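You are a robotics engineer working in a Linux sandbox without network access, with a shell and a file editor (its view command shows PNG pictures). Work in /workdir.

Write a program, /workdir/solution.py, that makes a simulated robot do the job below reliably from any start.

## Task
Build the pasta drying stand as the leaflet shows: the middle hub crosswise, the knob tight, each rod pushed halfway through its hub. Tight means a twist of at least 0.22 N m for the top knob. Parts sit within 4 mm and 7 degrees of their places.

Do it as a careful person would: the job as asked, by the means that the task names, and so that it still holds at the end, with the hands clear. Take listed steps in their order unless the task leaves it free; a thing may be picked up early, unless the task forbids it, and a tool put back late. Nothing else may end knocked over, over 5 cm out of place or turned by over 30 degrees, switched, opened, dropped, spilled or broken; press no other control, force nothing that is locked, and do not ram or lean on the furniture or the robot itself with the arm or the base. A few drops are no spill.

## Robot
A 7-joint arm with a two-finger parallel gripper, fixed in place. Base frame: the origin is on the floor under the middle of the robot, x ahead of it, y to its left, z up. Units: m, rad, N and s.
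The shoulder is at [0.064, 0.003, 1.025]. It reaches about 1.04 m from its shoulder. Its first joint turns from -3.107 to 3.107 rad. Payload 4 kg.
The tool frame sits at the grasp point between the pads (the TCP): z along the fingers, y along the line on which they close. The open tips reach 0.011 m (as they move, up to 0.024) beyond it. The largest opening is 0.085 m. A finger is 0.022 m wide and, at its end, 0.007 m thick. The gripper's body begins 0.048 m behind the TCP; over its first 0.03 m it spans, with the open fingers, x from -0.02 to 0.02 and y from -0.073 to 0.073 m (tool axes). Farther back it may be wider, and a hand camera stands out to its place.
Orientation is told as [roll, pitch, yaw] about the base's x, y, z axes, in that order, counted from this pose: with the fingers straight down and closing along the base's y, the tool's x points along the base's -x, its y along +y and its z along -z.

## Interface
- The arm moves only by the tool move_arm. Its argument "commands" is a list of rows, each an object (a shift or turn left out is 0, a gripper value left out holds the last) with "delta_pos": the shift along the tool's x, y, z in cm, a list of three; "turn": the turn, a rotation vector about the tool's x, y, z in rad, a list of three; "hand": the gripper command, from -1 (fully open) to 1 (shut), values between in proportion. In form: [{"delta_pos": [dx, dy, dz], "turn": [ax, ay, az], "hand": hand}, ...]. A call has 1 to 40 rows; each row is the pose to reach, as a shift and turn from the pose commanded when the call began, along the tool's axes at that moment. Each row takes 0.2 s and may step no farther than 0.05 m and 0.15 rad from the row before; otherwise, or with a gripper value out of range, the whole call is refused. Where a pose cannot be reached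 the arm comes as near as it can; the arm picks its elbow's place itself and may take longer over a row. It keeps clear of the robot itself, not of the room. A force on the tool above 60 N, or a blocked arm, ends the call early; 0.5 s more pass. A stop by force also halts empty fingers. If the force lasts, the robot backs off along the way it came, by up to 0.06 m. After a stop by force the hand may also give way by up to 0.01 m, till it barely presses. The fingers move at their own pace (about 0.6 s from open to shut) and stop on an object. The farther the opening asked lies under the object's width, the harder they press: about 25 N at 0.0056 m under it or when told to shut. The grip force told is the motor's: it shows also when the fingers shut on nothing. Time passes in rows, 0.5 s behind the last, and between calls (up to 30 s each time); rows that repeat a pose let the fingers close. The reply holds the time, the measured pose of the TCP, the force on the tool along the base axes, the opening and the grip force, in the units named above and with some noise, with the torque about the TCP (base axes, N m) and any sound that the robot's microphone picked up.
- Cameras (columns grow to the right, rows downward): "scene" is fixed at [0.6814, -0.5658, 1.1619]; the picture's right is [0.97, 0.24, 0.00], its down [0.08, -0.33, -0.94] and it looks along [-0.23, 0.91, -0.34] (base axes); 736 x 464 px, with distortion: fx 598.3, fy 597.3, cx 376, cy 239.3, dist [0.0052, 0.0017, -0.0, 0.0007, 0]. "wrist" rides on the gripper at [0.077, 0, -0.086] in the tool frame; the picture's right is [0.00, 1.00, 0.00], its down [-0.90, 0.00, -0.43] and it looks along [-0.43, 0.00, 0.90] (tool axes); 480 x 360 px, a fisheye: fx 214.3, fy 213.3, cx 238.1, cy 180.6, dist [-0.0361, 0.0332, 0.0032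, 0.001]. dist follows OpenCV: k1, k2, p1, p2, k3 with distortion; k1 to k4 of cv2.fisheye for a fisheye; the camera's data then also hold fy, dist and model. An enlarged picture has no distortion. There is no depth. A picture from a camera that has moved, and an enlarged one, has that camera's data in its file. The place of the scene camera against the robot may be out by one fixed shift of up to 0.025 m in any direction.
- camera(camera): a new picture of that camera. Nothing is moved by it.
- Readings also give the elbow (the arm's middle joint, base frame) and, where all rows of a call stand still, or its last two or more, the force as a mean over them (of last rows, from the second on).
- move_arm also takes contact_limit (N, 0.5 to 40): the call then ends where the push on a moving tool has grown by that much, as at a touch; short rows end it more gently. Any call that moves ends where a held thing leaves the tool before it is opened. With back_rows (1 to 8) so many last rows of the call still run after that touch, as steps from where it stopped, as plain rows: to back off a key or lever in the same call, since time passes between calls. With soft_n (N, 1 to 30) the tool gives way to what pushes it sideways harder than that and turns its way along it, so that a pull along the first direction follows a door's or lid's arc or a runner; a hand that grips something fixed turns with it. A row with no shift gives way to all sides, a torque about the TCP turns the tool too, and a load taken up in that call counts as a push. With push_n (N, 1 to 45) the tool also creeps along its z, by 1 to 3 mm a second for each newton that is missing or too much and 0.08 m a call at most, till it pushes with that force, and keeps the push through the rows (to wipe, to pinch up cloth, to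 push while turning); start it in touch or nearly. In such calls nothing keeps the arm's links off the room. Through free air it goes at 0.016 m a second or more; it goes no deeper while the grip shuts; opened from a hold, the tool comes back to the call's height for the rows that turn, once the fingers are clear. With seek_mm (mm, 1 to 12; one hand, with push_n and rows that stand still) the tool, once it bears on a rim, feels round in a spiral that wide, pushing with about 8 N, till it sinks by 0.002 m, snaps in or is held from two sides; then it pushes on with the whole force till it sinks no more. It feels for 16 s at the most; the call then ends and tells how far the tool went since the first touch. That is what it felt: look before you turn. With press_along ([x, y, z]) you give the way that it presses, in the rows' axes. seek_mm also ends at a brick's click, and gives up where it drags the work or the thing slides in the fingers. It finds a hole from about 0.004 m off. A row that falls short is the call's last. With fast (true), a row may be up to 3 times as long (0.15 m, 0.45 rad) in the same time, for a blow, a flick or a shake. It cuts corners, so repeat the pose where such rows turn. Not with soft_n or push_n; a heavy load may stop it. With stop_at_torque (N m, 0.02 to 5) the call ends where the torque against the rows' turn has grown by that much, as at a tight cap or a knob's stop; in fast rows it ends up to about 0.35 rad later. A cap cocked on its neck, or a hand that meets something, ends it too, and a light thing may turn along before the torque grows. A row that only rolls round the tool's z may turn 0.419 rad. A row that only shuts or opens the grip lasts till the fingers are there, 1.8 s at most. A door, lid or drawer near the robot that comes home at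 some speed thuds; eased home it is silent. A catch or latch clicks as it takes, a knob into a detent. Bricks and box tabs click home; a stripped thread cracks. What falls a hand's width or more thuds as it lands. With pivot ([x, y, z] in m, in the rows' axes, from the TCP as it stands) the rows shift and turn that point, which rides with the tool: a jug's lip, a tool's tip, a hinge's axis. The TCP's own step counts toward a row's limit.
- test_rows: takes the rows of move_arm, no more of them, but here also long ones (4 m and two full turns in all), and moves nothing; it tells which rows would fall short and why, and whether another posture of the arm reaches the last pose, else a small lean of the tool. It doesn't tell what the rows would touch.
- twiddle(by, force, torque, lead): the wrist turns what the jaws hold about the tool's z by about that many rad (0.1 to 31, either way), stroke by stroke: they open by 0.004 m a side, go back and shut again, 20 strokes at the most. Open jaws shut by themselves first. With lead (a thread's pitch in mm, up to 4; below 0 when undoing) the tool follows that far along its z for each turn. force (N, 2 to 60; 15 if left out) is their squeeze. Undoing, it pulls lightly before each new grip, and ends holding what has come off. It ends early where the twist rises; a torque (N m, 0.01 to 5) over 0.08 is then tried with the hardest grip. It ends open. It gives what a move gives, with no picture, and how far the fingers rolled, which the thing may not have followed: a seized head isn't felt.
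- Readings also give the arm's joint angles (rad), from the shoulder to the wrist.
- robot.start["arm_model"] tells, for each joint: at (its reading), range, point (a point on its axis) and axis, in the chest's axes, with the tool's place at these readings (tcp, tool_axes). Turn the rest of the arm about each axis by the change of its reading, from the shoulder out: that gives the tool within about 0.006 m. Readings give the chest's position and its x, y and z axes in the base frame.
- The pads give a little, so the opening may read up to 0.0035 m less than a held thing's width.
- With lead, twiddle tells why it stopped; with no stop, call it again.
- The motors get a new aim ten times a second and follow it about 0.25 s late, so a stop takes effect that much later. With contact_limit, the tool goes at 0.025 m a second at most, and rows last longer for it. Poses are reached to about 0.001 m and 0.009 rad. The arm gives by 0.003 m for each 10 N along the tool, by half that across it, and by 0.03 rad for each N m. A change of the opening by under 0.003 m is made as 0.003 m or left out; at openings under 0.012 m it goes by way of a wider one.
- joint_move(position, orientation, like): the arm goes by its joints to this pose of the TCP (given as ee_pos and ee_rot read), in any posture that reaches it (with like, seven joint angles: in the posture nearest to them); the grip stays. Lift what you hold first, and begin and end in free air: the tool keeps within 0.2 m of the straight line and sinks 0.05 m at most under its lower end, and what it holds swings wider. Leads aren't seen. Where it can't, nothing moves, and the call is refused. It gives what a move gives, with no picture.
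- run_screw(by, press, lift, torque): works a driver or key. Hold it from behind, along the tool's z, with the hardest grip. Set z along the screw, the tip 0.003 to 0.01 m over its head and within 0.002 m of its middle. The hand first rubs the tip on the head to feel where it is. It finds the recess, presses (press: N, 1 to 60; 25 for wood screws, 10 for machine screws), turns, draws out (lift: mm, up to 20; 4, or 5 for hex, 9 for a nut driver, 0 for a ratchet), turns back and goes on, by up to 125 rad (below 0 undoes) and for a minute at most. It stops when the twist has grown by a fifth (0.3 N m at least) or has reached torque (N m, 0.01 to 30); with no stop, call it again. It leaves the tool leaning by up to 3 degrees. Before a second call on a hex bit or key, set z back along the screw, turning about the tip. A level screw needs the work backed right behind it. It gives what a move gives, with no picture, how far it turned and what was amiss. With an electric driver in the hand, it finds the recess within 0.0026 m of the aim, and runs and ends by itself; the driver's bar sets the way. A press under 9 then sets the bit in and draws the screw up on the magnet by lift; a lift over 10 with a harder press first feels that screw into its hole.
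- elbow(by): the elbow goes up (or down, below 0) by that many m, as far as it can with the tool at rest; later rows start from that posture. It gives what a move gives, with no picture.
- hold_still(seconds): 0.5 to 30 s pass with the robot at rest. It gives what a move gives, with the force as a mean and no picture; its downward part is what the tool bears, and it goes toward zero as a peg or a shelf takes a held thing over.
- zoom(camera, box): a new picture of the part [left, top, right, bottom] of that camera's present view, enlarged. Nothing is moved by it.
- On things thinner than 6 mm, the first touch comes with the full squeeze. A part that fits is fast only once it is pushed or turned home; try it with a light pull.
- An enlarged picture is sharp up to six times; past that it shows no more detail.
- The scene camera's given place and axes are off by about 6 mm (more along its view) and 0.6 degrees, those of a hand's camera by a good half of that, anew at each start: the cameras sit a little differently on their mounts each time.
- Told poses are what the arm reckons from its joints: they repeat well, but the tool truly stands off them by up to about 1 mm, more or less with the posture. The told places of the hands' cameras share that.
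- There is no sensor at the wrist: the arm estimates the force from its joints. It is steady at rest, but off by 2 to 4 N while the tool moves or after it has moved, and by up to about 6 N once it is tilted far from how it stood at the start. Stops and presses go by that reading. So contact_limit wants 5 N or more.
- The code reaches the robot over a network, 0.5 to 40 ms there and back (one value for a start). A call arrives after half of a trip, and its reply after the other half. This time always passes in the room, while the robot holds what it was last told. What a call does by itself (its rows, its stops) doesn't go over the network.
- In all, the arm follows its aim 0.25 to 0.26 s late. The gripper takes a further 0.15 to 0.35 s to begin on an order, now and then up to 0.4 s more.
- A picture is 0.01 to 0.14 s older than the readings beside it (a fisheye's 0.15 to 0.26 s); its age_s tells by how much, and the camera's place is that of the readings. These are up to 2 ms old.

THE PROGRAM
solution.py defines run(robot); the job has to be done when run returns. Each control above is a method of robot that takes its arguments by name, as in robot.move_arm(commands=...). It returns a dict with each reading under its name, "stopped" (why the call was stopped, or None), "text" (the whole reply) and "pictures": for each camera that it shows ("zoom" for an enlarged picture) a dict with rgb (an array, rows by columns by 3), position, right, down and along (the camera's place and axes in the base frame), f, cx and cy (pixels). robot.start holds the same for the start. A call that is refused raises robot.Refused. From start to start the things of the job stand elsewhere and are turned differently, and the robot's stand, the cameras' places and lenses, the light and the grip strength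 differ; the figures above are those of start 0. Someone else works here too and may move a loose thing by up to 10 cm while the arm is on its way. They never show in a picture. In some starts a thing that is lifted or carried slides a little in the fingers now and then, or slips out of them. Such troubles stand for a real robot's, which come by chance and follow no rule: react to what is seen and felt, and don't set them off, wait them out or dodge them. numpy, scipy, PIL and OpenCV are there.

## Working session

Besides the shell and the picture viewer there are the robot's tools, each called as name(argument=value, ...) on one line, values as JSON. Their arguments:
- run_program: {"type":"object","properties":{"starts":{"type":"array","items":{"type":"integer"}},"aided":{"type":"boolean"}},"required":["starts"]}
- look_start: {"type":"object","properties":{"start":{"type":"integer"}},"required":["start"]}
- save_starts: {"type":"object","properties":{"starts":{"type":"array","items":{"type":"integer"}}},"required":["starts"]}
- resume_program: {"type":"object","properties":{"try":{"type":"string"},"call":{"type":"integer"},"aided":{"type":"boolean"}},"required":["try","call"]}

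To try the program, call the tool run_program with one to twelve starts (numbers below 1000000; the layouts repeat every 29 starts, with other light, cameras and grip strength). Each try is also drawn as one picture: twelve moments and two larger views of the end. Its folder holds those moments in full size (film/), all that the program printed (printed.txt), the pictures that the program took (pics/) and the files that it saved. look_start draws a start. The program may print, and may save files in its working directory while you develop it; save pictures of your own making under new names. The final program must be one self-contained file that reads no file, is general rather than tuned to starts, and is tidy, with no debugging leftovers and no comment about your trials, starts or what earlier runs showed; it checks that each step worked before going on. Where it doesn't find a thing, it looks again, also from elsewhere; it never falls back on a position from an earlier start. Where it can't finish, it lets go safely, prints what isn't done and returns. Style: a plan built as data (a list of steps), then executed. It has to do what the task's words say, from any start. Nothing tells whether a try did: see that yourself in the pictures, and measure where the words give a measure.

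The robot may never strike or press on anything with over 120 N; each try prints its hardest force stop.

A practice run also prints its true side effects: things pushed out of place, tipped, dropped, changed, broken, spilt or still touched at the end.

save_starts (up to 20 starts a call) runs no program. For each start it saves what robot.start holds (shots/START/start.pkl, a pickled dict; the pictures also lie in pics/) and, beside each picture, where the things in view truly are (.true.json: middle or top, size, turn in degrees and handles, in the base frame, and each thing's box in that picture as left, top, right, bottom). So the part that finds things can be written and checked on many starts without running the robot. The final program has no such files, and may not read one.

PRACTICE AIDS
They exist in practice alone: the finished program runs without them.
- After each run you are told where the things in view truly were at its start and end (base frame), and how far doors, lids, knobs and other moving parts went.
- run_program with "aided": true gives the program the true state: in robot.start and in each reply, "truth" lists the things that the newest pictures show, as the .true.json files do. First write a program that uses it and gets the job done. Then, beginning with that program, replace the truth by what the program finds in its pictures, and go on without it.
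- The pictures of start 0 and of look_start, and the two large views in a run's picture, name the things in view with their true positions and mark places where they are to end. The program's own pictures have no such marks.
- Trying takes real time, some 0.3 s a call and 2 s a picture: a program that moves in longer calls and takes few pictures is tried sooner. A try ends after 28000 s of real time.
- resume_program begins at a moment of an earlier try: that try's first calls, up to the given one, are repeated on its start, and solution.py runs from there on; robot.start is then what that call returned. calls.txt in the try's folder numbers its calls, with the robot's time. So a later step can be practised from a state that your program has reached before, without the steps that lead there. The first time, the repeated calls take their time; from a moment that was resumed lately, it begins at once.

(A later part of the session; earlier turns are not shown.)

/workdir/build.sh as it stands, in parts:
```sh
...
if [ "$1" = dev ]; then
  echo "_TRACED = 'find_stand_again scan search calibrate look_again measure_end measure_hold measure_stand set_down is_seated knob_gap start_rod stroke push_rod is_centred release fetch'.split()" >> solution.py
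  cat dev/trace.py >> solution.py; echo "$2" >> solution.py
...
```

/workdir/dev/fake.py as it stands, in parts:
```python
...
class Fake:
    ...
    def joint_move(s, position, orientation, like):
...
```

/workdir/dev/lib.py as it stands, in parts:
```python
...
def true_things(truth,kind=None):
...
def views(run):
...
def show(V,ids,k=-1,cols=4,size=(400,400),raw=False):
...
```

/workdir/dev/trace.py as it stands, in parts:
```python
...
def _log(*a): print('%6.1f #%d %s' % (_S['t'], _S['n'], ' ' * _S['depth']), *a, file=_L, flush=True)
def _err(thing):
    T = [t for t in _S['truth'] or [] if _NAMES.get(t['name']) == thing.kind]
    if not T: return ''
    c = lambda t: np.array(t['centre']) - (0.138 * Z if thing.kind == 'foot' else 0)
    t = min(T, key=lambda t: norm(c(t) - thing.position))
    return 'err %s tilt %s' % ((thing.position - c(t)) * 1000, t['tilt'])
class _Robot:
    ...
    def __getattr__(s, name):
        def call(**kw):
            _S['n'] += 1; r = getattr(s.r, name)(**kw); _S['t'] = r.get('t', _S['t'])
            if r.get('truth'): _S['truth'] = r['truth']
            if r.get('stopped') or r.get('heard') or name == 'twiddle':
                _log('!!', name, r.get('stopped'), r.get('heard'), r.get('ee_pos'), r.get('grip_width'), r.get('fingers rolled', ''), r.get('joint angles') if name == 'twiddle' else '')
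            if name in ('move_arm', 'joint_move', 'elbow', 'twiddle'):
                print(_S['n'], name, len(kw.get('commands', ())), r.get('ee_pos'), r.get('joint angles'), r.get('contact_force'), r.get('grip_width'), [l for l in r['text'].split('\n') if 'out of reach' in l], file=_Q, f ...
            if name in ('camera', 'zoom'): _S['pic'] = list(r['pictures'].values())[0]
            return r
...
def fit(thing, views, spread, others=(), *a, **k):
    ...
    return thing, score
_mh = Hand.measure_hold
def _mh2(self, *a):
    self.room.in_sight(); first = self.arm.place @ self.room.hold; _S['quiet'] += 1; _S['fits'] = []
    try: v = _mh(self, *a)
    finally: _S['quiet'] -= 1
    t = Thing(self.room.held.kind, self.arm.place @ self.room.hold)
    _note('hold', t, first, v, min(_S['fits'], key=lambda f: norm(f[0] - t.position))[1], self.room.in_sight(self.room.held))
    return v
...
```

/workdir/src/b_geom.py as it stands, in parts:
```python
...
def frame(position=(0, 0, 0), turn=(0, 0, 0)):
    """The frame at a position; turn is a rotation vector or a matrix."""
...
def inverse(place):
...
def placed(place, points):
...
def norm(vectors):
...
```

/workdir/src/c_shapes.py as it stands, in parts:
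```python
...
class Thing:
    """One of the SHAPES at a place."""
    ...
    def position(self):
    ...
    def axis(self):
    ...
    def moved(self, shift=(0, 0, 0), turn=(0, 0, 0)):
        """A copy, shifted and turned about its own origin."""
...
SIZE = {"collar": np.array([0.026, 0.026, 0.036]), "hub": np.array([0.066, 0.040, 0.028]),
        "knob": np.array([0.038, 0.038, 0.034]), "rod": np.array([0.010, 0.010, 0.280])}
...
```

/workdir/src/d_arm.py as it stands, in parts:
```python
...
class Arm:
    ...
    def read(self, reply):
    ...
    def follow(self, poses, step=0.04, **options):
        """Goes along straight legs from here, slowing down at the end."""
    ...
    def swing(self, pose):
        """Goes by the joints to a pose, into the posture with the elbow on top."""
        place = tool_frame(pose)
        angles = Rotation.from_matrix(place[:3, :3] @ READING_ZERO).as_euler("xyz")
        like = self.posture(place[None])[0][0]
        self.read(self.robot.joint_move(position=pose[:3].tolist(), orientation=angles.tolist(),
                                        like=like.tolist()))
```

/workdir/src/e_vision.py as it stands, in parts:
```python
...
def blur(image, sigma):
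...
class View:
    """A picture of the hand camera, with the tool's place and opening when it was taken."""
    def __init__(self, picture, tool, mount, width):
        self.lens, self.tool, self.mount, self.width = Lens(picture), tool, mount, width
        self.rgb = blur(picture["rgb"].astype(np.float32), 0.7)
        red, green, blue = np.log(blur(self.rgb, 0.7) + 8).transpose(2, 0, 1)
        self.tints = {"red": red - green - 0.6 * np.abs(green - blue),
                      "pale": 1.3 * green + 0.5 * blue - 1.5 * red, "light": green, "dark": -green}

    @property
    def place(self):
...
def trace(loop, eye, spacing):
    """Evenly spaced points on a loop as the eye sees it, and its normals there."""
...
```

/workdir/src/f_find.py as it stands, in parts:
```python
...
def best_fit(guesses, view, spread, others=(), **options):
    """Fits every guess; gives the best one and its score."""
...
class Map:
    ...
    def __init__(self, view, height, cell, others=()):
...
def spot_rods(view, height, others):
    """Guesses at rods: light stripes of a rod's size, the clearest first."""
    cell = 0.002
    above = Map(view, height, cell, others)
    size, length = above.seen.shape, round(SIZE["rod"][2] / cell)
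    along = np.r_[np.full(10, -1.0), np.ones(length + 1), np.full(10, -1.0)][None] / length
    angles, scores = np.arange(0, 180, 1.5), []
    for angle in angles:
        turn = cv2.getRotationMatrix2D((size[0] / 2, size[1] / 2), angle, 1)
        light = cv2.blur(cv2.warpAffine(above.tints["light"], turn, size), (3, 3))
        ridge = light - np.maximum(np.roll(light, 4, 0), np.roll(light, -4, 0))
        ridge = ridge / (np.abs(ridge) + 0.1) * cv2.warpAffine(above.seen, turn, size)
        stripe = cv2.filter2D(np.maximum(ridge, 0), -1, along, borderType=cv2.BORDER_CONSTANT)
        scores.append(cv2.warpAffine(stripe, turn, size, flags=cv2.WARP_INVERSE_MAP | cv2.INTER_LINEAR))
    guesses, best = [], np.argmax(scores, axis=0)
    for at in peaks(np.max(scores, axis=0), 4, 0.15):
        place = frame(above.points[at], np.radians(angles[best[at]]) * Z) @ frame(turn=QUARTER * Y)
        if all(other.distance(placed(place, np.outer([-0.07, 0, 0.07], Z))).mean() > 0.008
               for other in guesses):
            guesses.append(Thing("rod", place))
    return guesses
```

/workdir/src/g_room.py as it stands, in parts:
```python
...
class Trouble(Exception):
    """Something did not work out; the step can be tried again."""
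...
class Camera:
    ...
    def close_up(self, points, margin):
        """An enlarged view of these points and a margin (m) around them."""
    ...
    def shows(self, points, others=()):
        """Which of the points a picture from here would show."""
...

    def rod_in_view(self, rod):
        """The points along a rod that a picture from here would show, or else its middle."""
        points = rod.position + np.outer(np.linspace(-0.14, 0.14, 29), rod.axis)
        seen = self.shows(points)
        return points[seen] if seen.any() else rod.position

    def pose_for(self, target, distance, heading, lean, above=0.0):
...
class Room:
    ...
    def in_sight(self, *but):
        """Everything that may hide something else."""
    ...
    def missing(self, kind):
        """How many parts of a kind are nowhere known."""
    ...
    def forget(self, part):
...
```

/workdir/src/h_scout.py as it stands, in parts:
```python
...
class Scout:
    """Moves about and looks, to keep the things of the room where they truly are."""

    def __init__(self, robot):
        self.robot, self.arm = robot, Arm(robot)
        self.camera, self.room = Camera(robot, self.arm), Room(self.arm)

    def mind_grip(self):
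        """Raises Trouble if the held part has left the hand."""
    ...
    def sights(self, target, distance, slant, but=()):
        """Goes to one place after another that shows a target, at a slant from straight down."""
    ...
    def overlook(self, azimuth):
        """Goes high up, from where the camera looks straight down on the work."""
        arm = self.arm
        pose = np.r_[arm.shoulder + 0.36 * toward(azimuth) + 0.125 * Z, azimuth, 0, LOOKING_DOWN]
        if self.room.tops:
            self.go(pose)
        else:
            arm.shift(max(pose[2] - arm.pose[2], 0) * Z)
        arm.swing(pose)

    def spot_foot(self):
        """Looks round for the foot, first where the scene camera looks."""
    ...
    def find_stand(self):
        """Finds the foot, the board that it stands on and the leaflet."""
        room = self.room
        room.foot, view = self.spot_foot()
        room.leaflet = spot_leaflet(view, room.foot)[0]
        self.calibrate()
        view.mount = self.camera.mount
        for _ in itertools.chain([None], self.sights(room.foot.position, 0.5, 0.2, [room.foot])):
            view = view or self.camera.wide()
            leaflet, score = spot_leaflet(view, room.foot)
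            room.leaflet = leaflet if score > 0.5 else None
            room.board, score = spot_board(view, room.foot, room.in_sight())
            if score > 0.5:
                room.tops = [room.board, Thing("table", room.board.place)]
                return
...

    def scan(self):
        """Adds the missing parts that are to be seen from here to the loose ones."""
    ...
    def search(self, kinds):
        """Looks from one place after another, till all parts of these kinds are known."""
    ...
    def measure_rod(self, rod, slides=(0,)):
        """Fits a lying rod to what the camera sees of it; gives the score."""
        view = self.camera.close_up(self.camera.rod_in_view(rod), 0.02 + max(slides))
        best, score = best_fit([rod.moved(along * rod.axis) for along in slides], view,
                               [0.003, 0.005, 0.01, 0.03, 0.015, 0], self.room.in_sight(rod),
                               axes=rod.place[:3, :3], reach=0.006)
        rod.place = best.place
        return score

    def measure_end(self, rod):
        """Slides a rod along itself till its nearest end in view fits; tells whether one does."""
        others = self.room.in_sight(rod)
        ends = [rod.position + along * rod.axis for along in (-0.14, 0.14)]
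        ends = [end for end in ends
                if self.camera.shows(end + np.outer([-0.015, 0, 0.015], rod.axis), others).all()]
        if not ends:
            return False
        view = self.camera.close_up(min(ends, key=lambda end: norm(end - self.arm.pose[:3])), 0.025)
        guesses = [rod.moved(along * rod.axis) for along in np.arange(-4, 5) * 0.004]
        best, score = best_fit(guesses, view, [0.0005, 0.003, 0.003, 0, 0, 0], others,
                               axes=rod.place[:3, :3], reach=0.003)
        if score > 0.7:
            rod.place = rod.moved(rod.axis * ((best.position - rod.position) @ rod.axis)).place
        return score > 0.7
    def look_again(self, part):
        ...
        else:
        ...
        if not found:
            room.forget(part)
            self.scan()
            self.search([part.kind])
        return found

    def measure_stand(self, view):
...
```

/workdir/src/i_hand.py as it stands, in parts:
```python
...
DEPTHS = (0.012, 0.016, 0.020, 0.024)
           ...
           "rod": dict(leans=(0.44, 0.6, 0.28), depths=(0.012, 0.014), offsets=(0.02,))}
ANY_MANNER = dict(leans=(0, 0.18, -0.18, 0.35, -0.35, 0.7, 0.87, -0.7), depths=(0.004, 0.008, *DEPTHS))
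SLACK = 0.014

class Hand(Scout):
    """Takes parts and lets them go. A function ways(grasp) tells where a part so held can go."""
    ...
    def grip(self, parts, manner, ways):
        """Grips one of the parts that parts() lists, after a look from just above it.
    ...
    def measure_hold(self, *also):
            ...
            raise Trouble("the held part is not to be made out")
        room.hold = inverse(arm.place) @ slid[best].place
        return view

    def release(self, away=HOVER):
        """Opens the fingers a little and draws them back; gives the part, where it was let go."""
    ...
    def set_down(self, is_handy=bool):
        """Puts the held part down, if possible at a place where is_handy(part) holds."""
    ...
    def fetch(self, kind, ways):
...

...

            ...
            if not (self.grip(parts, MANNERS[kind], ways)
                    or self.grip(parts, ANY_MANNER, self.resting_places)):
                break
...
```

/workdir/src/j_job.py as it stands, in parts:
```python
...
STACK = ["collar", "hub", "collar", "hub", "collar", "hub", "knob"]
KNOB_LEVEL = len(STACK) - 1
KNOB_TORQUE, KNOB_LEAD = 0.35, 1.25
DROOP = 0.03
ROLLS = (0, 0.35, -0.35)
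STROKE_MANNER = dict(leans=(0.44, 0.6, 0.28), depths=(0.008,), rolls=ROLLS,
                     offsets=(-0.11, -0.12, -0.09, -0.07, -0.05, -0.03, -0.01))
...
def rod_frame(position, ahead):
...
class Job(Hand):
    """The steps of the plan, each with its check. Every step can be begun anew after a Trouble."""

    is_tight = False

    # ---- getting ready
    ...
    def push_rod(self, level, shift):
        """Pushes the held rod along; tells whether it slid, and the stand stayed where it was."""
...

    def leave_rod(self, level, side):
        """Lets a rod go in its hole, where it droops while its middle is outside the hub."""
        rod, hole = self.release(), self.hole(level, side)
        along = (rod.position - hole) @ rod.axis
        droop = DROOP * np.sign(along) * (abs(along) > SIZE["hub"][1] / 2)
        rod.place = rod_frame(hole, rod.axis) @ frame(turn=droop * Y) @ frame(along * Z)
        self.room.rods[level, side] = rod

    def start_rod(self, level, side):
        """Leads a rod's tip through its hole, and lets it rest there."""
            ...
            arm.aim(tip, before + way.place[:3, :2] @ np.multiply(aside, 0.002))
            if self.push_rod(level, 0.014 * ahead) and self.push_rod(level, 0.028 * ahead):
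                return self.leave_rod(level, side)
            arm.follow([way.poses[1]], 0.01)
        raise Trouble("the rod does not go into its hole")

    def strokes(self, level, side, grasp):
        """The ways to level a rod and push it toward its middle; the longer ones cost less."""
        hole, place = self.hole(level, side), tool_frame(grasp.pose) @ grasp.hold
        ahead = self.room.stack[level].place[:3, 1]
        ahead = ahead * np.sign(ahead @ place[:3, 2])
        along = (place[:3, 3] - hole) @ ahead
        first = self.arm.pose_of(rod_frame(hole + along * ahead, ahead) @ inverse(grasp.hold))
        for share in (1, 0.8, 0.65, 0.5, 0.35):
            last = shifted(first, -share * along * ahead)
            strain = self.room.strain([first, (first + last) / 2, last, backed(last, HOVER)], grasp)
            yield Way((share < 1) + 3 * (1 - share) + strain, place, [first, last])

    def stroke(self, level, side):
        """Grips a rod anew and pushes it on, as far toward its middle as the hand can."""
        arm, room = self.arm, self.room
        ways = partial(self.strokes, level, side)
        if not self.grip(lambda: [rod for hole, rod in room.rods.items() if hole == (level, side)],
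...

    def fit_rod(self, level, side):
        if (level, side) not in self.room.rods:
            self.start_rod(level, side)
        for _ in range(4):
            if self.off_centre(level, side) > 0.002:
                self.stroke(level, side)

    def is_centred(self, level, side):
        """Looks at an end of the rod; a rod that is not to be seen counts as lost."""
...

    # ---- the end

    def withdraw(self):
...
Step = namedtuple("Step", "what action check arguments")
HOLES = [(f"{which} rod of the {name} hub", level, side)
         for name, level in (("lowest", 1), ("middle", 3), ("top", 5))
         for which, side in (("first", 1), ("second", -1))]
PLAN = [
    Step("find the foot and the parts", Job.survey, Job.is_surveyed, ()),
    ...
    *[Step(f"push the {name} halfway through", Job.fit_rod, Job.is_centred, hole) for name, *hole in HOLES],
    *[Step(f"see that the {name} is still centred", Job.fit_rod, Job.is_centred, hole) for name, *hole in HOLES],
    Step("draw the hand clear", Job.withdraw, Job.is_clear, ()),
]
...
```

```bash
cd /workdir && for s in 90 92 95 114 100; do echo "== $s"; head -1 runs/018_start$s/printed.txt; done; for s in 90 92 95 114; do echo "== $s"; grep -n "=====" runs/018_start$s/log.txt | tail -2 | head -1; n=$(grep -n "=====" runs/018_start$s/log.txt | tail -2 | head -1 | cut -d: -f1); sed -n "$n,\$p" runs/018_start$s/log.txt | head -16 | cut -c1-150; tail -2 runs/018_start$s/q.txt | cut -c1-130; done; echo; grep -h "left the tool" runs/*/log.txt | cut -c1-30,100-190; grep -l "left the tool" runs/*/log.txt
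```

```text
== 90
find the foot and the parts: it found no way there; nothing moved
== 92
push the second rod of the middle hub halfway through: it found no way there; nothing moved
== 95
find the foot and the parts: it found no way there; nothing moved
== 114
put the third collar on the post: it found no way there; nothing moved
== 100
push the second rod of the lowest hub halfway through: the rod does not go into its hole
== 90
1:   0.0 #0  carry_out ===== find the foot and the parts (real 0)
   0.0 #0  carry_out ===== find the foot and the parts (real 0)
  10.3 #4   best/1 v0 foot 0.87 [489.3 303.5 744.1] moved [ 2.   2.2 -3.8] [0. 0. 0.] err [ 0.3 -0.5 -7.9] tilt 0
  10.3 #5   best/6 v1 foot 0.88 [488.6 302.2 743.5] moved [-0.7 -1.4 -0.5] [  0.    0.  -11.1] err [-0.4 -1.8 -8.5] tilt 0
  10.3 #5   best/3 v0 leaflet 0.99 [542.4 443.1 736.9] moved [ 6.5 -8.2 -0.2] [-0.  -0.   5.1] 
  10.3 #5   calibrate 
  10.3 #5    go [ 419  254 1061] [35  0 20]
  15.1 #8    go [ 508  220 1061] [104   0  20]
  20.0 #12    go [ 439  268 1087] [35  0  0]
  25.3 #16    go [ 419  350 1061] [-34   0  20]
  30.6 #20    go [ 432  264 1051] [35  0 34]
  38.5 #26    fit v2 foot 0.93 [489.  304.  751.2] moved [0.4 1.8 7.7] [0.  0.  6.2] err [ 0.  -0.  -0.8] tilt 0
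  38.5 #26    best/6 v2 foot 0.92 [489.  303.8 751.2] moved [-0.1 -0.2 -0. ] [  0.    0.  -44.4] err [-0.  -0.2 -0.8] tilt 0
  38.5 #26    fit v2 foot 0.93 [489.  304.  751.3] moved [0.1 0.2 0.2] [0.  0.  0.2] err [ 0.  -0.  -0.7] tilt 0
  38.5 #26    fit v2 foot 0.93 [489.  304.  751.3] moved [ 0. -0.  0.] [0. 0. 0.] err [ 0.  -0.  -0.7] tilt 0
  38.5 #26   best/3 v0 leaflet 0.98 [542.3 445.4 744.9] moved [ 6.1 -7.7  0. ] [0.  0.  4.9] 
  38.5 #26   best/3 v0 board 0.85 [428.2 329.6 751.3] moved [ 7.7 -8.6  0. ] [0.  0.  0.4] 
72 joint_move 0 [0.1722, 0.2592, 1.053] [1.443, -0.279, -0.065, 2.159, 0.379, 1.009, -1.058] [1.3, -1.5, 1.3] 0.0853 []
73 move_arm 5 [0.0846, 0.3482, 1.0531] [2.71, -0.056, 0.819, 1.974, 0.515, 1.131, -1.485] [0.7, -1.3, 0.0] 0.0853 []
== 92
280: 729.8 #428  carry_out ===== push the second rod of the middle hub halfway through (real 759)
 729.8 #428  carry_out ===== push the second rod of the middle hub halfway through (real 759)
 729.8 #428   start_rod 
 729.8 #428    fetch 
 729.8 #428     search 
 731.3 #429     go [574 164 830] [45  0 25]
 738.8 #434     look_again 
 739.8 #436      best/1 v81 rod 0.98 [578.2 169.4 770.5] moved [-1.8 -0.7  0.7] [ 0.  -0.   0.1] err [ 0.2  0.4 -0.5] tilt 90
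 739.8 #436      measure_end 
 739.8 #437       best/9 v82 rod 0.92 [578.1 169.  770.5] moved [-0.  -0.4 -0. ] [0. 0. 0.] err [ 0.1  0.  -0.5] tilt 90
 739.8 #437     go [572 163 831] [45  0 25]
 744.2 #439     close_on rod [588 180 781] [45  0 25] w 0.010 cost 9.70
 749.6 #442    go [ 192  410 1021] [-2  0 25]
 760.8 #448    measure_hold 
 761.8 #450    hold v83 rod 0.90 [ 178.1  410.  1010.6] moved [ 0.1 -0.6  0.4] [0.1 0.4 0.2] err [ 0.1  0.  -0.4] tilt 90
 761.8 #451    best/1 v84 hub 0.86 [364.2 423.6 934.9] moved [-0.2  0.3  0. ] [0. 0. 0.] err [ 0.2  0.6 -1.1] tilt 0
 761.8 #451    go [202 410 946] [-2  0 26]
482 elbow 0 [0.1231, 0.423, 1.0005] [1.461, 0.398, -0.382, 1.648, 0.593, 1.314, -2.072] [1.6, -0.2, 0.8] 0.0097 ['out of reach, ap
484 elbow 0 [0.1231, 0.423, 1.0005] [1.461, 0.398, -0.382, 1.648, 0.593, 1.314, -2.072] [1.6, -0.2, 0.9] 0.0097 ['out of reach, ap
== 95
1:   0.0 #0  carry_out ===== find the foot and the parts (real 0)
   0.0 #0  carry_out ===== find the foot and the parts (real 0)
  10.2 #4   best/1 v0 foot 0.86 [429.8 258.7 753.3] moved [  1.1   1.  -12.7] [0. 0. 0.] err [-0.2  1.7  1.3] tilt 0
  10.2 #5   best/6 v1 foot 0.92 [429.6 257.2 750.2] moved [-0.3 -1.5 -3.1] [ 0.   0.  17.2] err [-0.4  0.2 -1.8] tilt 0
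  10.2 #5   best/3 v0 leaflet 1.00 [508.1 409.9 743.5] moved [ 7.3 -8.4 -0.1] [-0.  -0.   4.4] 
  10.2 #5   calibrate 
  10.2 #5    go [ 359  209 1068] [35  0 20]
  14.6 #8    go [ 449  174 1068] [104   0  20]
  18.4 #11    go [ 379  223 1094] [35  0  0]
  23.8 #15    go [ 359  306 1068] [-34   0  20]
  29.1 #19    go [ 373  219 1057] [35  0 34]
  36.9 #25    fit v2 foot 0.95 [429.9 257.5 752.1] moved [0.3 0.3 1.9] [ 0.   0.  -0.5] err [-0.1  0.5  0.1] tilt 0
  36.9 #25    best/6 v2 foot 0.95 [429.7 257.6 751.8] moved [-0.2  0.  -0.2] [  0.    0.  -46.2] err [-0.3  0.6 -0.2] tilt 0
  36.9 #25    fit v2 foot 0.95 [429.9 257.5 752.1] moved [ 0.2 -0.   0.3] [0.  0.  0.9] err [-0.1  0.5  0.1] tilt 0
  36.9 #25    fit v2 foot 0.95 [429.9 257.5 752.1] moved [-0. -0.  0.] [0.  0.  0.1] err [-0.1  0.5  0.1] tilt 0
  36.9 #25   best/3 v0 leaflet 1.00 [507.8 410.2 745.6] moved [ 6.7 -8.4  0. ] [ 0.  -0.   4.9] 
  36.9 #25   best/3 v0 board 0.77 [393.1 294.6 752.1] moved [ 7.7 -9.2  0. ] [0.  0.  0.4] 
118 elbow 0 [0.0449, 0.3359, 1.058] [1.271, 0.33, -0.911, 1.658, 0.562, 1.618, -2.443] [0.4, -0.6, 0.2] 0.0851 ['out of reach, app
120 elbow 0 [0.0449, 0.3359, 1.058] [1.271, 0.33, -0.911, 1.658, 0.562, 1.618, -2.443] [0.4, -0.6, 0.2] 0.0851 ['out of reach, app
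== 114
120: 284.6 #205  carry_out ===== put the third collar on the post (real 314)
 284.6 #205  carry_out ===== put the third collar on the post (real 314)
 284.6 #205   fetch 
 284.6 #205    search 
 285.9 #206    go [-37 579 834] [ 6  0 20]
 288.5 #209   fetch 
 288.5 #209    search 
 288.5 #209    go [-37 579 834] [ 6  0 20]
 289.5 #211   fetch 
 289.5 #211    search 
 289.5 #211    go [-37 579 834] [ 6  0 20]
 290.5 #213   fetch 
 290.5 #213    search 
 290.5 #213    go [-37 579 834] [ 6  0 20]
 291.5 #215   fetch 
 291.5 #215    search 
 291.5 #215    go [-37 579 834] [ 6  0 20]
236 elbow 0 [0.1066, 0.359, 0.9348] [1.381, 0.223, -0.456, 2.138, 0.7, 0.824, -1.808] [-2.2, -0.3, 0.8] 0.0444 ['out of reach, app
238 elbow 0 [0.1066, 0.359, 0.9348] [1.381, 0.223, -0.456, 2.138, 0.7, 0.824, -1.808] [-2.1, -0.4, 0.8] 0.0444 ['out of reach, app

 893.3 #586     !! move_arm stow the measured one thud [0.3293, 0.4089, 0.9643] 0.0  
 828.4 #519     !! move_arm stow the measured one None [0.7042, 0.2157, 0.8262] 0.0  
runs/018_start100/log.txt
runs/018_start91/log.txt
```

```bash
cd /workdir && grep -n " rod " runs/018_start90/log.txt | head -40 | cut -c1-150; for s in 87 88 91 92 95 114; do echo "== $s: $(awk '/put the first collar/{exit} /best\/11/{printf "%s ", $6}' runs/018_start$s/log.txt)"; done
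```

```text
33:  44.7 #43     best/11 v21 rod 0.98 [580.4 177.1 770.2] moved [-2.3  1.1 -0.1] [-0.   0.   0.1] err [ 0.4  0.1 -0.8] tilt 90
34:  44.7 #44     best/11 v22 rod 0.97 [605.8 149.8 769.8] moved [-4.9 -0.2 -0.6] [-0.   0.   0.2] err [-0.2 -1.2 -1.2] tilt 90
35:  44.7 #45     best/11 v23 rod 0.96 [554.6 203.6 770. ] moved [-6.1 -2.4 -0.3] [-0.   0.   0.2] err [ 0.6  0.6 -1. ] tilt 90
36:  44.7 #46     best/11 v24 rod 0.65 [631.8 112.8 771.1] moved [ -7.  -11.1   0.8] [-0.   0.   0.1] err [ -0.2 -11.2   0.1] tilt 90
37:  44.7 #47     best/11 v25 rod 0.58 [660.2  88.  771. ] moved [-6.5 -9.9  0.7] [-0.   0.   0.1] err [  2.2 -10.    0. ] tilt 90
38:  44.7 #48     best/11 v26 rod 0.39 [722.8 151.7 770.8] moved [-20.  -22.2   0.5] [-0.   0.   0.2] err [64.8 53.7 -0.2] tilt 90
39:  44.7 #49     best/11 v27 rod 0.26 [144.6 528.5 770.3] moved [ 11.8 -13.5   0. ] [ 0.  0. -0.] err [-409.4  325.5   -0.7] tilt 90
45:  62.2 #58     best/11 v32 rod 0.99 [631.6 124.7 770.7] moved [0.5 1.  0.4] [ 0.  -0.   0.2] err [-0.4  0.7 -0.3] tilt 90
46:  62.2 #59     best/11 v33 rod 0.98 [657.9  98.6 770.5] moved [-1.2  0.9  0.2] [ 0.  -0.   0.2] err [-0.1  0.6 -0.5] tilt 90
47:  62.2 #60     best/11 v34 rod 0.55 [683.   67.8 770.6] moved [-2.1 -1.9  0.2] [ 0.1 -0.1 -1.1] err [-1.  -4.2 -0.4] tilt 90
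50:  72.7 #66     best/11 v36 rod 0.22 [161.5 498.6 770.3] moved [ 20.7 -21.6   0. ] [-0. -0. -0.] err [-392.5  295.6   -0.7] tilt 90
51:  72.7 #67     best/11 v37 rod 0.45 [411.  477.6 769.9] moved [ 20.2 -22.6  -0.5] [ 0.   0.  -0.4] err [-143.   274.6   -1.1] tilt 90
52:  72.7 #68     best/11 v38 rod 0.13 [764.6 168.2 770.2] moved [ -0.2 -24.1  -0.1] [-0. -0.  0.] err [80.6 96.2 -0.8] tilt 90
55:  87.9 #76     best/11 v40 rod 0.28 [187.9 470.2 770.4] moved [ 21.1 -21.2   0.1] [ 0.   0.  -0.4] err [-366.1  267.2   -0.6] tilt 90
56:  87.9 #77     best/11 v41 rod 0.45 [396.8 492.  769.5] moved [ 14.  -17.5  -0.8] [ 0.   0.  -0.2] err [-157.2  289.    -1.5] tilt 90
== 87: 0.99 0.97 0.96 0.98 0.96 0.29 0.21 0.98 
== 88: 0.96 0.93 0.94 0.91 0.96 0.30 0.20 0.97 
== 91: 0.97 0.96 0.97 0.98 0.97 0.25 0.38 0.99 
== 92: 0.96 0.95 0.97 0.95 0.98 0.23 0.37 0.97 
== 95: 0.99 0.97 0.95 0.95 0.55 0.51 0.31 0.35 0.37 0.28 0.37 0.99 0.52 0.14 0.46 0.51 0.25 
== 114: 0.99 0.99 0.98 0.99 0.93 0.49 0.52 0.48 0.35 0.40 0.25 0.99 
```

```bash
cd /workdir && cat > tmp/a1.py <<'E'
exec(open('dev/lib.py').read())
V=views('018_start90')
print([ (i,V[i]['pic']['rgb'].shape) for i in range(12,36) if V[i]['pic'].get('model')=='fisheye'])
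show(V,[23,24,25,32,34,35],cols=3,size=(420,420))
E
python3 tmp/a1.py
```

```text
[(28, (360, 480, 3)), (35, (360, 480, 3))]
```

View /workdir/tmp/m.png

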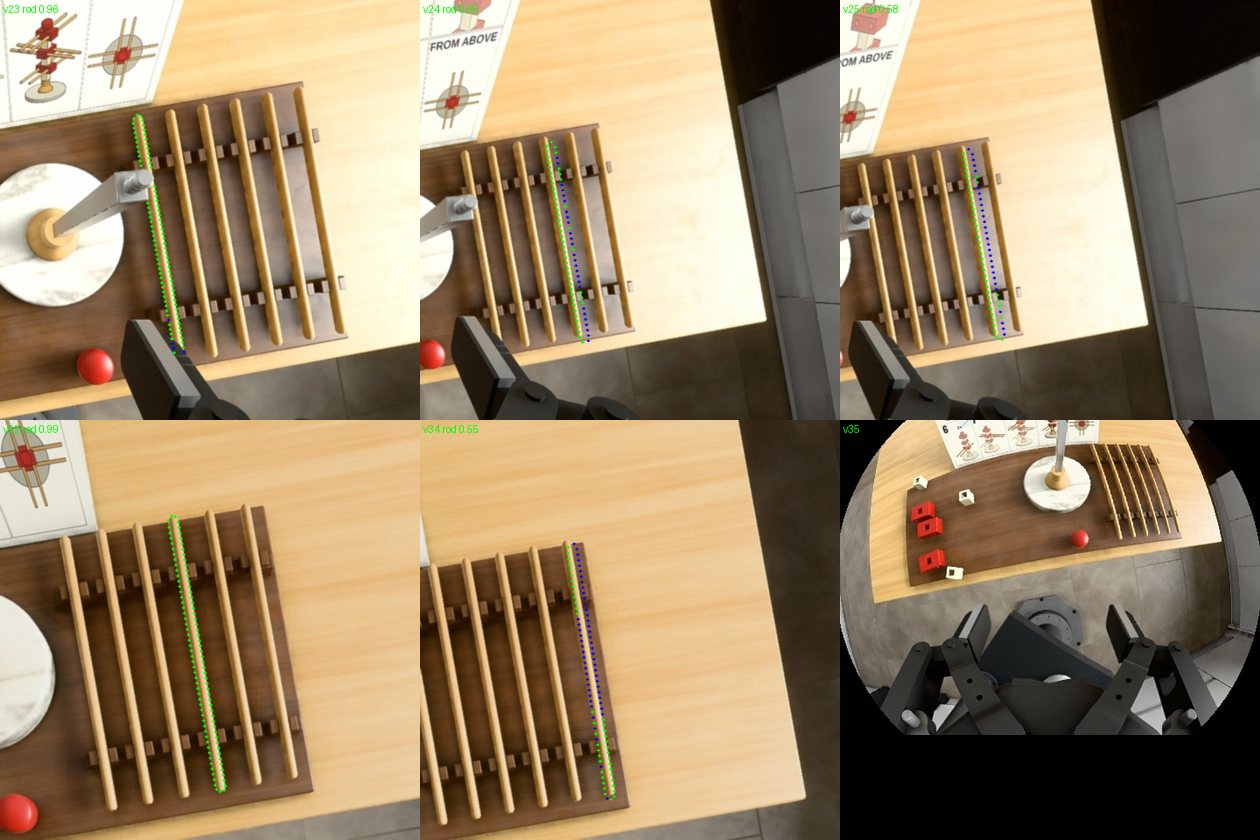

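```bash
cd /workdir && cat > tmp/t9.py <<'E'
exec(open('dev/lib.py').read())
import sys
for run in sys.argv[1:]:
    V=views(run)
    for i,it in enumerate(V[:60]):
        if it['pic'].get('model')!='fisheye' or i==0: continue
        v=View(it['pic'],it['place'],it['mount'],it['width'])
        T=[np.array(t['centre']) for t in it['truth'] if t['name']=='drying rod']
        foot=true_things(it['truth'],'foot')
        out=[]
        for k in (0,0.6,1.0):
            r,g,b=np.log(blur(v.rgb,0.7)+8).transpose(2,0,1)
            v.tints['light']=g+k*(r-b)
            G=spot_rods(v,0.771,foot)[:12]
            e=[]
            for c in T:
                d=[(abs((c-x.position)@x.place[:3,1]),abs((c-x.position)@x.axis),j) for j,x in enumerate(G) if norm(c-x.position)<0.05]
                e.append('%2.0f/%2.0f'%(min(d)[0]*1e3,min(d)[1]*1e3) if d else ' -/- ')
            out.append(' '.join(e))
        print(run[4:],i,'|',' | '.join(out))
E
export OMP_NUM_THREADS=1; nproc; for s in 87 88 90 91 92 95 100 114; do python3 tmp/t9.py 018_start$s > tmp/o_$s.txt & done; wait; cat tmp/o_{87,88,90,91,92,95,100,114}.txt
```

```text
1
start87 7 |  1/ 2  1/ 1  1/ 1  2/ 2  5/ 2 32/ 2 |  1/ 2  0/ 0  1/ 1  1/ 0  2/ 1 35/ 1 |  1/ 3  0/ 0  0/ 3  1/ 1  1/ 0 36/ 0
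start87 29 |  1/ 2  0/ 0  0/ 0  1/ 1  1/ 2  2/ 1 |  1/ 2  0/ 3  0/ 0  0/ 1  1/ 1  1/ 2 |  1/ 2  0/ 6  0/ 0  0/ 2  0/ 1  0/ 4
start87 42 |  1/ 0  0/ 2  1/ 1  1/ 2  2/ 0 35/ 0 |  1/ 0  0/ 2  0/ 5  1/ 2  1/ 4 36/ 4 |  1/ 2  2/ 4  0/ 5  2/ 4  1/ 6 38/ 6
start88 7 |  0/42  -/-   0/36  2/15  2/10 34/10 |  -/-  37/19  0/19  2/15  1/11 36/11 | 26/34  0/13  0/28  0/11  1/11 36/11
start88 29 |  2/ 0  1/ 1  1/ 1  1/ 1  0/ 0  1/ 1 |  2/ 3  1/ 1  1/ 1  1/ 1  0/ 0  0/ 0 |  2/ 3  1/ 1  1/ 1  1/ 1  0/ 0  0/ 0
start90 7 |  1/ 7  3/ 2  4/ 4  5/ 3  6/ 7 31/ 7 |  1/ 7  1/ 1  3/ 2  3/ 4  5/ 6 32/ 6 |  0/ 5  0/ 2  1/ 1  1/ 4  3/ 7 33/ 7
start90 28 |  0/ 0  0/ 0  0/ 3  0/ 0  1/ 1  2/ 0 |  1/ 2  0/ 3  0/ 0  0/ 0  1/ 1  1/ 1 |  1/ 1  1/ 5  1/ 2  2/ 1  2/ 1  0/ 3
start90 35 |  0/ 0  1/ 2  2/ 3  2/ 0  3/ 2 34/ 2 |  0/ 3  1/ 2  1/ 4  0/ 4  2/ 0 35/ 0 |  0/ 3  0/ 6  0/ 3  1/ 2  0/ 4 36/ 3
start90 39 | 41/28  3/43 24/17  -/-   -/-   -/-  | 36/ 1  1/ 1 22/17 49/ 9  -/-   -/-  | 27/ 2  3/43 24/17  -/-   -/-   -/- 
start91 7 |  0/46  0/15  2/34  1/33  2/ 4 35/ 4 |  1/48  0/21  0/15  1/17  0/ 5 37/ 5 | 35/31  1/31  1/14  2/16  1/ 4 38/ 4
start91 22 |  0/ 1  0/ 1  0/ 2  0/ 3  0/ 1  0/ 1 |  1/ 1  0/ 2  0/ 2  0/ 3  1/ 2  0/ 1 |  1/ 2  0/ 2  0/ 1  0/ 3  1/ 2  1/ 2
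start91 43 |  -/-   -/-   -/-   -/-   -/-   -/-  |  -/-   -/-   -/-   -/-   -/-   -/-  |  -/-   -/-   -/-   -/-   -/-   -/- 
start92 7 |  0/ 1 36/ 1 39/27  2/27  3/11 33/11 |  0/ 1 36/ 1 37/31  0/31  3/38  -/-  |  1/ 3 38/ 3 36/24  1/24  1/17 36/18
start92 22 |  0/ 2  0/ 2  1/ 2  1/ 2  0/ 3  0/ 0 |  1/ 0  0/ 2  1/ 2  1/ 2  1/ 2  0/ 0 |  1/ 0  0/ 1  1/ 1  1/ 2  1/ 2  1/ 2
start95 7 |  2/ 9  3/ 3  4/ 0  5/ 2  8/ 2 29/ 2 |  1/ 8  1/ 1  2/ 2  4/ 3  6/ 3 30/ 3 |  1/ 8  1/ 1  1/ 0  1/ 3  4/ 3 33/ 3
start95 29 |  6/ 3  7/ 9 15/12 24/32  -/-   -/-  |  5/ 4  6/ 5 13/19 21/33  -/-   -/-  |  4/ 5  4/ 2  8/24 26/37  -/-   -/- 
start95 38 |  1/ 0  1/ 0  0/ 0  1/ 2  1/ 1  3/ 0 |  0/ 1  1/ 0  0/ 0  0/ 3  1/ 1  3/ 0 |  0/ 1  1/ 0  0/ 0  0/ 3  0/ 0  0/ 3
start95 41 |  1/ 1  2/ 1  1/ 2  3/ 1  4/19 33/18 |  1/ 1  1/ 3  0/ 4  1/ 2  4/19 33/18 |  0/ 2  1/ 3  0/ 1  0/ 4  0/12 37/11
start95 45 |  2/41  -/-   -/-   -/-   -/-   -/-  |  -/-   -/-   -/-   -/-   -/-   -/-  | 16/17 20/ 9  -/-   -/-   -/-   -/- 
start100 7 |  0/28  1/ 9  1/ 9  2/42  3/ 7 34/ 7 |  -/-   -/-   1/37  0/41  2/11 35/11 |  -/-   -/-   1/37  0/38  0/13 36/13
start100 25 |  0/ 1  0/ 1  0/ 4  0/ 1  0/ 1  0/ 1 |  0/ 1  0/ 1  0/ 1  0/ 1  0/ 1  0/ 1 |  0/ 1  0/ 1  0/ 1  0/ 1  0/ 1  0/ 1
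start114 7 |  1/24  2/ 5  2/ 2  3/ 3  4/ 4 33/ 5 |  1/21  1/ 6  1/ 6  2/ 8  3/ 5 34/ 5 |  0/14  1/ 5  1/ 6  1/ 9  1/ 7 36/ 7
start114 23 |  5/23  5/15  9/43  2/32  -/-   -/-  |  3/16  4/14  2/ 6 33/ 5  -/-   -/-  |  3/16  2/15  9/38  5/34 39/19  -/- 
start114 29 |  2/44  -/-  35/33  1/32  0/34  0/ 5 |  2/44  -/-   1/40  1/29  0/34  0/11 |  2/44 34/25  3/24  1/29  1/10  1/12
```

```bash
cd /workdir && cp -r src tmp/src_bak2 && python3 - <<'E'
import re
def sub(path, old, new, count=1):
    s=open(path).read(); assert s.count(old)>=1, (path, old); open(path,'w').write(s.replace(old,new,count))
sub('src/e_vision.py','''        self.tints = {"red": red - green - 0.6 * np.abs(green - blue),
                      "pale": 1.3 * green + 0.5 * blue - 1.5 * red, "light": green, "dark": -green}''',
'''        self.tints = {"red": red - green - 0.6 * np.abs(green - blue),
                      "pale": 1.3 * green + 0.5 * blue - 1.5 * red,
                      "wood": green + 0.8 * (red - blue), "light": green, "dark": -green}''')
sub('src/f_find.py','above.tints["light"], turn, size','above.tints["wood"], turn, size')
sub('src/d_arm.py','''        """Goes by the joints to a pose, into the posture with the elbow on top."""''',
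'''        """Goes by the joints to a pose, with the elbow on top; tells whether there is a way."""''')
sub('src/d_arm.py','''        self.read(self.robot.joint_move(position=pose[:3].tolist(), orientation=angles.tolist(),
                                        like=like.tolist()))
''','''        try:
            self.read(self.robot.joint_move(position=pose[:3].tolist(),
                                            orientation=angles.tolist(), like=like.tolist()))
        except self.robot.Refused:
            return False
        return True
''')
sub('src/h_scout.py','''        arm.swing(pose)

    def spot_foot''','''        if not arm.swing(pose):
            arm.follow([pose])

    def spot_foot''')
sub('src/g_room.py','''    def rod_in_view(self, rod):
        """The points along a rod that a picture from here would show, or else its middle."""
        points = rod.position + np.outer(np.linspace(-0.14, 0.14, 29), rod.axis)
        seen = self.shows(points)
        return points[seen] if seen.any() else rod.position
''','''    def rod_in_view(self, rod, others=()):
        """The points along a rod that a picture from here would show, or else its middle."""
        points = rod.position + np.outer(np.linspace(-0.14, 0.14, 29), rod.axis)
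        seen = self.shows(points, others)
        return points[seen] if seen.any() else rod.position[None]
''')
sub('src/h_scout.py','''        view = self.camera.close_up(self.camera.rod_in_view(rod), 0.02 + max(slides))
        best, score = best_fit([rod.moved(along * rod.axis) for along in slides], view,
                               [0.003, 0.005, 0.01, 0.03, 0.015, 0], self.room.in_sight(rod),
                               axes=rod.place[:3, :3], reach=0.006)
        rod.place = best.place
        return score
''','''        view = self.camera.close_up(self.camera.rod_in_view(rod), 0.02 + max(slides))
        choose = partial(best_fit, view=view, spread=[0.003, 0.005, 0.01, 0.03, 0.015, 0],
                         others=self.room.in_sight(rod), axes=rod.place[:3, :3], reach=0.005)
        best = choose([rod.moved(aside * rod.place[:3, 1], yaw * Z)
                       for aside in (-0.006, 0, 0.006) for yaw in (-0.025, 0, 0.025)])[0]
        best, score = choose([best.moved(along * best.axis) for along in slides])
        rod.place = best.place
        return score

    def measure_depth(self, rod):
        """Fits a rod ahead of the fingers to much enlarged views, where its width tells its depth."""
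        others = self.room.in_sight(rod)
        points = self.camera.rod_in_view(rod, others)
        points = points[placed(inverse(self.arm.place), points)[:, 0] > 0.025]
        if len(points) > 4:
            views = [self.camera.close_up(point, 0.018) for point in points[[0, len(points) // 2, -1]]]
            found = rod.moved()
            if fit(found, views, [0.02, 0.002, 0.005, 0.01, 0.15, 0], others,
                   rod.place[:3, :3], reach=0.002) > 0.6:
                rod.place = found.place
''')
sub('src/h_scout.py','''        room = self.room
        if part.kind == "rod":
            found = self.measure_rod(part) > 0.7
            if found:
                self.measure_end(part)
''','''        room = self.room
        is_loose = part in room.loose
        if part.kind == "rod":
            found = self.measure_rod(part) > 0.7
            if found:
                self.measure_end(part)
            if found and is_loose:
                self.measure_depth(part)
''')
sub('src/h_scout.py','''            room.forget(part)
            self.scan()
            self.search([part.kind])
''','''            room.forget(part)
        if not found and is_loose:
            self.scan()
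            self.search([part.kind])
''')
sub('src/i_hand.py','''        room.hold = inverse(arm.place) @ slid[best].place
''','''        part.place = slid[best].place
        room.hold = inverse(arm.place) @ part.place
        if part.kind == "rod":
            self.measure_depth(part)
            room.hold = inverse(arm.place) @ part.place
''')
sub('src/i_hand.py','''ANY_MANNER = dict(leans=(0, 0.18, -0.18, 0.35, -0.35, 0.7, 0.87, -0.7), depths=(0.004, 0.008, *DEPTHS))
''','''ANY_MANNER = dict.fromkeys(SIZE, dict(leans=(0, 0.18, -0.18, 0.35, -0.35, 0.7, 0.87, -0.7),
                                      depths=(0.004, 0.008, *DEPTHS)))
ANY_MANNER["rod"] = dict(leans=(0, 0.18, 0.44), depths=(0.008, 0.012, 0.016, 0.019, 0.0205),
                         offsets=(0, 0.045, -0.045))
''')
sub('src/i_hand.py','self.grip(parts, ANY_MANNER, self.resting_places)','self.grip(parts, ANY_MANNER[kind], self.resting_places)')
sub('src/j_job.py','''            arm.follow([way.poses[1]], 0.01)
        raise Trouble("the rod does not go into its hole")
''','''            arm.follow([way.poses[1]], 0.01)
            if room.hold[2, 3] - room.hold[0, 3] * room.hold[2, 2] > FINGERTIPS:
                break
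        self.set_down()
        raise Trouble("the rod does not go into its hole")

    def find_in_hole(self, level, side):
        """Looks whether a rod that has got lost is in a hole, and how far."""
        room = self.room
        for _ in itertools.islice(self.sights(self.hole(level, side), 0.36, 0.2, room.in_sight()), 2):
            guesses = [self.rod_in_hole(level, side, along * room.stack[level].place[:3, 1])
                       for along in np.arange(-0.155, 0.16, 0.01)]
            view = self.camera.close_up([guesses[0].position, guesses[-1].position], 0.1)
            rod, score = best_fit(guesses, view, [0.001, 0.001, 0.005, 0.02, 0.02, 0],
                                  room.in_sight(), axes=guesses[0].place[:3, :3])
            if score > 0.7:
                room.rods[level, side] = rod
                return
''')
sub('src/j_job.py','''    def leave_rod(self, level, side):
        """Lets a rod go in its hole, where it droops while its middle is outside the hub."""
        rod, hole = self.release(), self.hole(level, side)
        along = (rod.position - hole) @ rod.axis
        droop = DROOP * np.sign(along) * (abs(along) > SIZE["hub"][1] / 2)
        rod.place = rod_frame(hole, rod.axis) @ frame(turn=droop * Y) @ frame(along * Z)
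        self.room.rods[level, side] = rod
''','''    def rod_in_hole(self, level, side, offset):
        """A rod with its middle at an offset from a hole; it droops if that is outside the hub."""
        ahead = self.room.stack[level].place[:3, 1]
        along = offset @ ahead
        droop = DROOP * np.sign(along) * (abs(along) > SIZE["hub"][1] / 2)
        return Thing("rod", rod_frame(self.hole(level, side), ahead) @ frame(turn=droop * Y)
                     @ frame(along * Z))

    def leave_rod(self, level, side):
        offset = self.release().position - self.hole(level, side)
        self.room.rods[level, side] = self.rod_in_hole(level, side, offset)
''')
sub('src/j_job.py','''    def fit_rod(self, level, side):
        if (level, side) not in self.room.rods:
            self.start_rod(level, side)
''','''    def fit_rod(self, level, side):
        room = self.room
        if (level, side) not in room.rods and (level, side) in self.begun and room.missing("rod"):
            self.find_in_hole(level, side)
        if (level, side) not in room.rods:
            self.start_rod(level, side)
''')
sub('src/j_job.py','''            if self.push_rod(level, 0.014 * ahead) and''','''            self.begun.add((level, side))
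            if self.push_rod(level, 0.014 * ahead) and''')
sub('src/j_job.py','''    is_tight = False
''','''    def __init__(self, robot):
        super().__init__(robot)
        self.is_tight = False
        self.begun = set()                  # the holes that a rod has been brought to
''')
sub('src/j_job.py','''DROOP = 0.03
''','''DROOP = 0.03
FINGERTIPS = 0.018
''')
sub('src/j_job.py','''    # ---- the end
''','''    def fit_rods(self):
        for _, *hole in HOLES:
            self.fit_rod(*hole)

    def are_centred(self):
        return all(self.is_centred(*hole) for _, *hole in HOLES)

    # ---- the end
''')
sub('src/j_job.py','''    *[Step(f"see that the {name} is still centred", Job.fit_rod, Job.is_centred, hole) for name, *hole in HOLES],
''','''    Step("see that every rod is still halfway through", Job.fit_rods, Job.are_centred, ()),
''')
s=open('src/j_job.py').read()
h='''HOLES = [(f"{which} rod of the {name} hub", level, side)
         for name, level in (("lowest", 1), ("middle", 3), ("top", 5))
         for which, side in (("first", 1), ("second", -1))]
'''
s=s.replace(h,'').replace('KNOB_LEVEL = len(STACK) - 1\n','KNOB_LEVEL = len(STACK) - 1\n'+h)
open('src/j_job.py','w').write(s)
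E
sed -i 's/measure_end measure_hold/measure_end measure_depth find_in_hole measure_hold/' build.sh
python3 - <<'E'
s=open('/workdir/dev/trace.py').read()
s=s.replace('''    return 'err %s tilt %s' % ((thing.position - c(t)) * 1000, t['tilt'])''','''    extra = ''
    if thing.kind == 'rod' and 'foot_top_z' in t:
        lo, hi = t['foot_top_z']; ends = sorted(thing.position[2] + s * 0.14 * thing.axis[2] for s in (-1, 1))
        extra = ' ends %s' % (np.array([ends[0] - lo - 0.005, ends[1] - hi + 0.005]) * 1000)
    return 'err %s tilt %s' % ((thing.position - c(t)) * 1000, t['tilt']) + extra''')
s=s.replace("r.get('stopped'), r.get('heard')","(r.get('stopped') or '').replace('the force on the tool changed by as much as was asked', 'CONTACT').split(';')[0], r.get('heard')")
s=s.replace("_S['quiet'] += 1; _S['fits'] = []\n    try: v = _mh(self, *a)\n    finally: _S['quiet'] -= 1","_S['quiet'] += 1; _S['fits'] = []\n    try: v = _mh(self, *a)\n    finally: _S['quiet'] -= 1")
s=s.replace("_mh = Hand.measure_hold","""_md = Scout.measure_depth
def _md2(self, rod):
    _log('before', _err(rod)); q = _S['quiet']; _S['quiet'] = 0
    try: _md(self, rod)
    finally: _S['quiet'] = q
Scout.measure_depth = _md2
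_mh = Hand.measure_hold""")
open('/workdir/dev/trace.py','w').write(s)
E
./build.sh dev; cat dev/fake.py | head -70
```

```text
1865 solution.py
# kinematic dry run of the planner on the true layouts
import sys, json, pickle, time
exec(open('/workdir/dev/lib.py').read())
exec(open('/workdir/dev/kin.py').read())
class Fake:
    class Refused(Exception): pass
    def __init__(s, n):
        s.start = pickle.load(open(f'/workdir/shots/{n}/start.pkl','rb')); s.arm = Arm(s); s.place = s.arm.place; s.width = 0.085; s.rows = 0; s.job = None
        s.K = Kin(s.start); s.q = s.K.ik(s.place, s.arm.joints); s.q3 = 0; s.short = 0; s.swings = []; s.lim = 9
    def reply(s, stopped=None):
        return {'ee_pos': s.place[:3,3], 'ee_rot': Rotation.from_matrix(s.place[:3,:3] @ READING_ZERO).as_euler('xyz'), 'grip_width': s.width, 'joint angles': s.q.copy(), 'stopped': stopped}
    def move_arm(s, commands, **k):
        base = s.place; prev = np.eye(4)
        for c in commands:
            st = frame(np.array(c.get('delta_pos', [0,0,0]))/100, c.get('turn', [0,0,0])); d = inverse(prev) @ st
            assert norm(d[:3,3]) <= 0.05 and norm(turn_of(d)) <= 0.15, d
            q = s.K.ik(base @ prev @ frame(d[:3,3]/2, turn_of(d)/2), s.q, 2); q = s.K.ik(base @ st, q, 2); prev = st
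            m = np.minimum(q - s.K.lim[:,0], s.K.lim[:,1] - q)
            if s.swings: s.lim = min(s.lim, m.min()); s.q3 = max(s.q3, abs(q[2]))
            if m.min() < -0.03: s.short += 1; print('  short', q, tool_pose(base@st)); break
            s.q = q; s.place = base @ st; s.rows += 1
            if 'hand' in c: s.width = (1 - c['hand']) * 0.0425 or s.job.next_width
        return s.reply()
    def hold_still(s, seconds): return s.reply()
    def joint_move(s, position, orientation, like):
        s.place = frame(position, Rotation.from_euler('xyz', orientation).as_matrix() @ READING_ZERO); q = s.K.ik(s.place, like, 6)
        d = max(norm(placed(s.K.fk(x)[0], [[0,0,0],[.16,0,0],[-.12,0,0]]) - placed(s.place, [[0,0,0],[.16,0,0],[-.12,0,0]])).max() for x in np.linspace(s.q, q, 7)[1:])
        s.swings.append('%.1f:%d/%d' % (s.q[2], 1000*d, 1000*min(9, s.job.room.gap() if s.job.room.foot else 9))); s.q = q
        return s.reply()
    def elbow(s, by):
        top = s.arm.posture(s.place[None])[1][0][2]; s.nel += 1
        for _ in range(80):
            F, pts, axs = s.K.fk(s.q)
            if pts[3][2] > top - 0.006: break
            J = np.vstack([np.cross(axs, F[:3,3]-pts).T, axs.T]); n = np.linalg.svd(J)[2][-1]
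            q = max((s.K.ik(s.place, s.q + k*n, 1) for k in (0.05, -0.05)), key=lambda q: s.K.fk(q)[1][3][2])
            if s.K.fk(q)[1][3][2] < pts[3][2]: break
            s.q = q
        return s.reply()
    nel = 0
    def twiddle(s, **k): return s.reply('torque')
class Dry(Job):
    def find_stand(s):
        r = s.room; T = s.T; s.overlook(0.8)
        r.foot = true_things(T, 'foot')[0]; yaw = heading_of(r.foot.place[:3,0]); yaw += round((s.arm.azimuth(r.foot.position) - yaw) / QUARTER) * QUARTER
        r.foot.place = frame(r.foot.position, yaw*Z)
        rods = true_things(T, 'rod'); u = toward(-np.pi/4); c = np.mean([x.position for x in rods], 0)
        b = c - 0.27*u; b[2] = 0.752; r.board = Thing('board', frame(b, -np.pi/4*Z)); r.tops = [r.board, Thing('table', r.board.place)]
        v = toward(np.pi/4); l = b + 0.165*v + LEAF*u; l[2] = 0.7455
        r.leaflet = Thing('leaflet', frame(l, -np.pi/4*Z) @ frame(turn=-0.523*X))
        tops, r.tops = r.tops, []
        for turn, lean, above in CALIBRATION:
            pose = s.camera.pose_for(r.foot.position + POST_TOP * Z, 0.17, s.arm.azimuth(r.foot.position) + turn, lean, above)
            if s.arm.ease(pose)[0] > 0: s.go(pose)
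        r.tops = tops; s.n = 0; s.scan = lambda: None
        lengthwise = [placed(r.board.place, [x, 0, 0]) for x in (-0.25, 0, 0.25)]
        for spot in sorted(lengthwise, key=lambda spot: norm(spot - s.arm.pose[:3])): next(s.sights(spot, 0.42, 0, r.in_sight()))
        r.loose = [t for t in true_things(T) if t.kind in ('collar','hub','knob')] + [Thing('rod', rod_frame(x.position, v)) for x in rods]
    def search(s, kinds): pass
    def look_again(s, part): return True
    def close_on(s, g):
        s.next_width = g.width; s.out.append('%s[%d,%d,w%d,d%d%s]' % (g.part.kind[0], np.degrees(g.pose[3]), np.degrees(g.pose[5]), g.width*1000, round(norm(g.hold[:3,3])*1000), '')); Job.close_on(s, g)
    def measure_hold(s, *a): pass
    def measure_stand(s, v): pass
    def measure_hub(s, level): return s.room.stack[level].moved()
    def measure_end(s, rod): return True
    def knob_gap(s): return 0
    def set_down(s, *a): s.out.append('SETDOWN'); Job.set_down(s, *a)
    def is_seated(s, level):
        next(s.sights(s.room.stack[level].position, 0.2, 0.6, s.room.in_sight())); return True
```

```bash
cd /workdir && export OMP_NUM_THREADS=1 && python3 dev/fake.py 3 13 2>&1 | cut -c1-400
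```

```text
3 True 1655 16s q3 0.94 lim 0.15 short 0 el 11 0.4:2/74 -0.5:9/92 0.4:3/108 0.4:4/116 0.4:3/72 -0.5:6/67 0.4:3/29 0.2:0/155 -0.4:0/47 -0.3:1/121 
13 True 1554 12s q3 0.54 lim 0.16 short 0 el 8 0.4:2/89 -0.4:4/72 0.4:7/26 -0.4:2/122 -0.1:0/226 0.4:7/99 -0.5:4/189 
```

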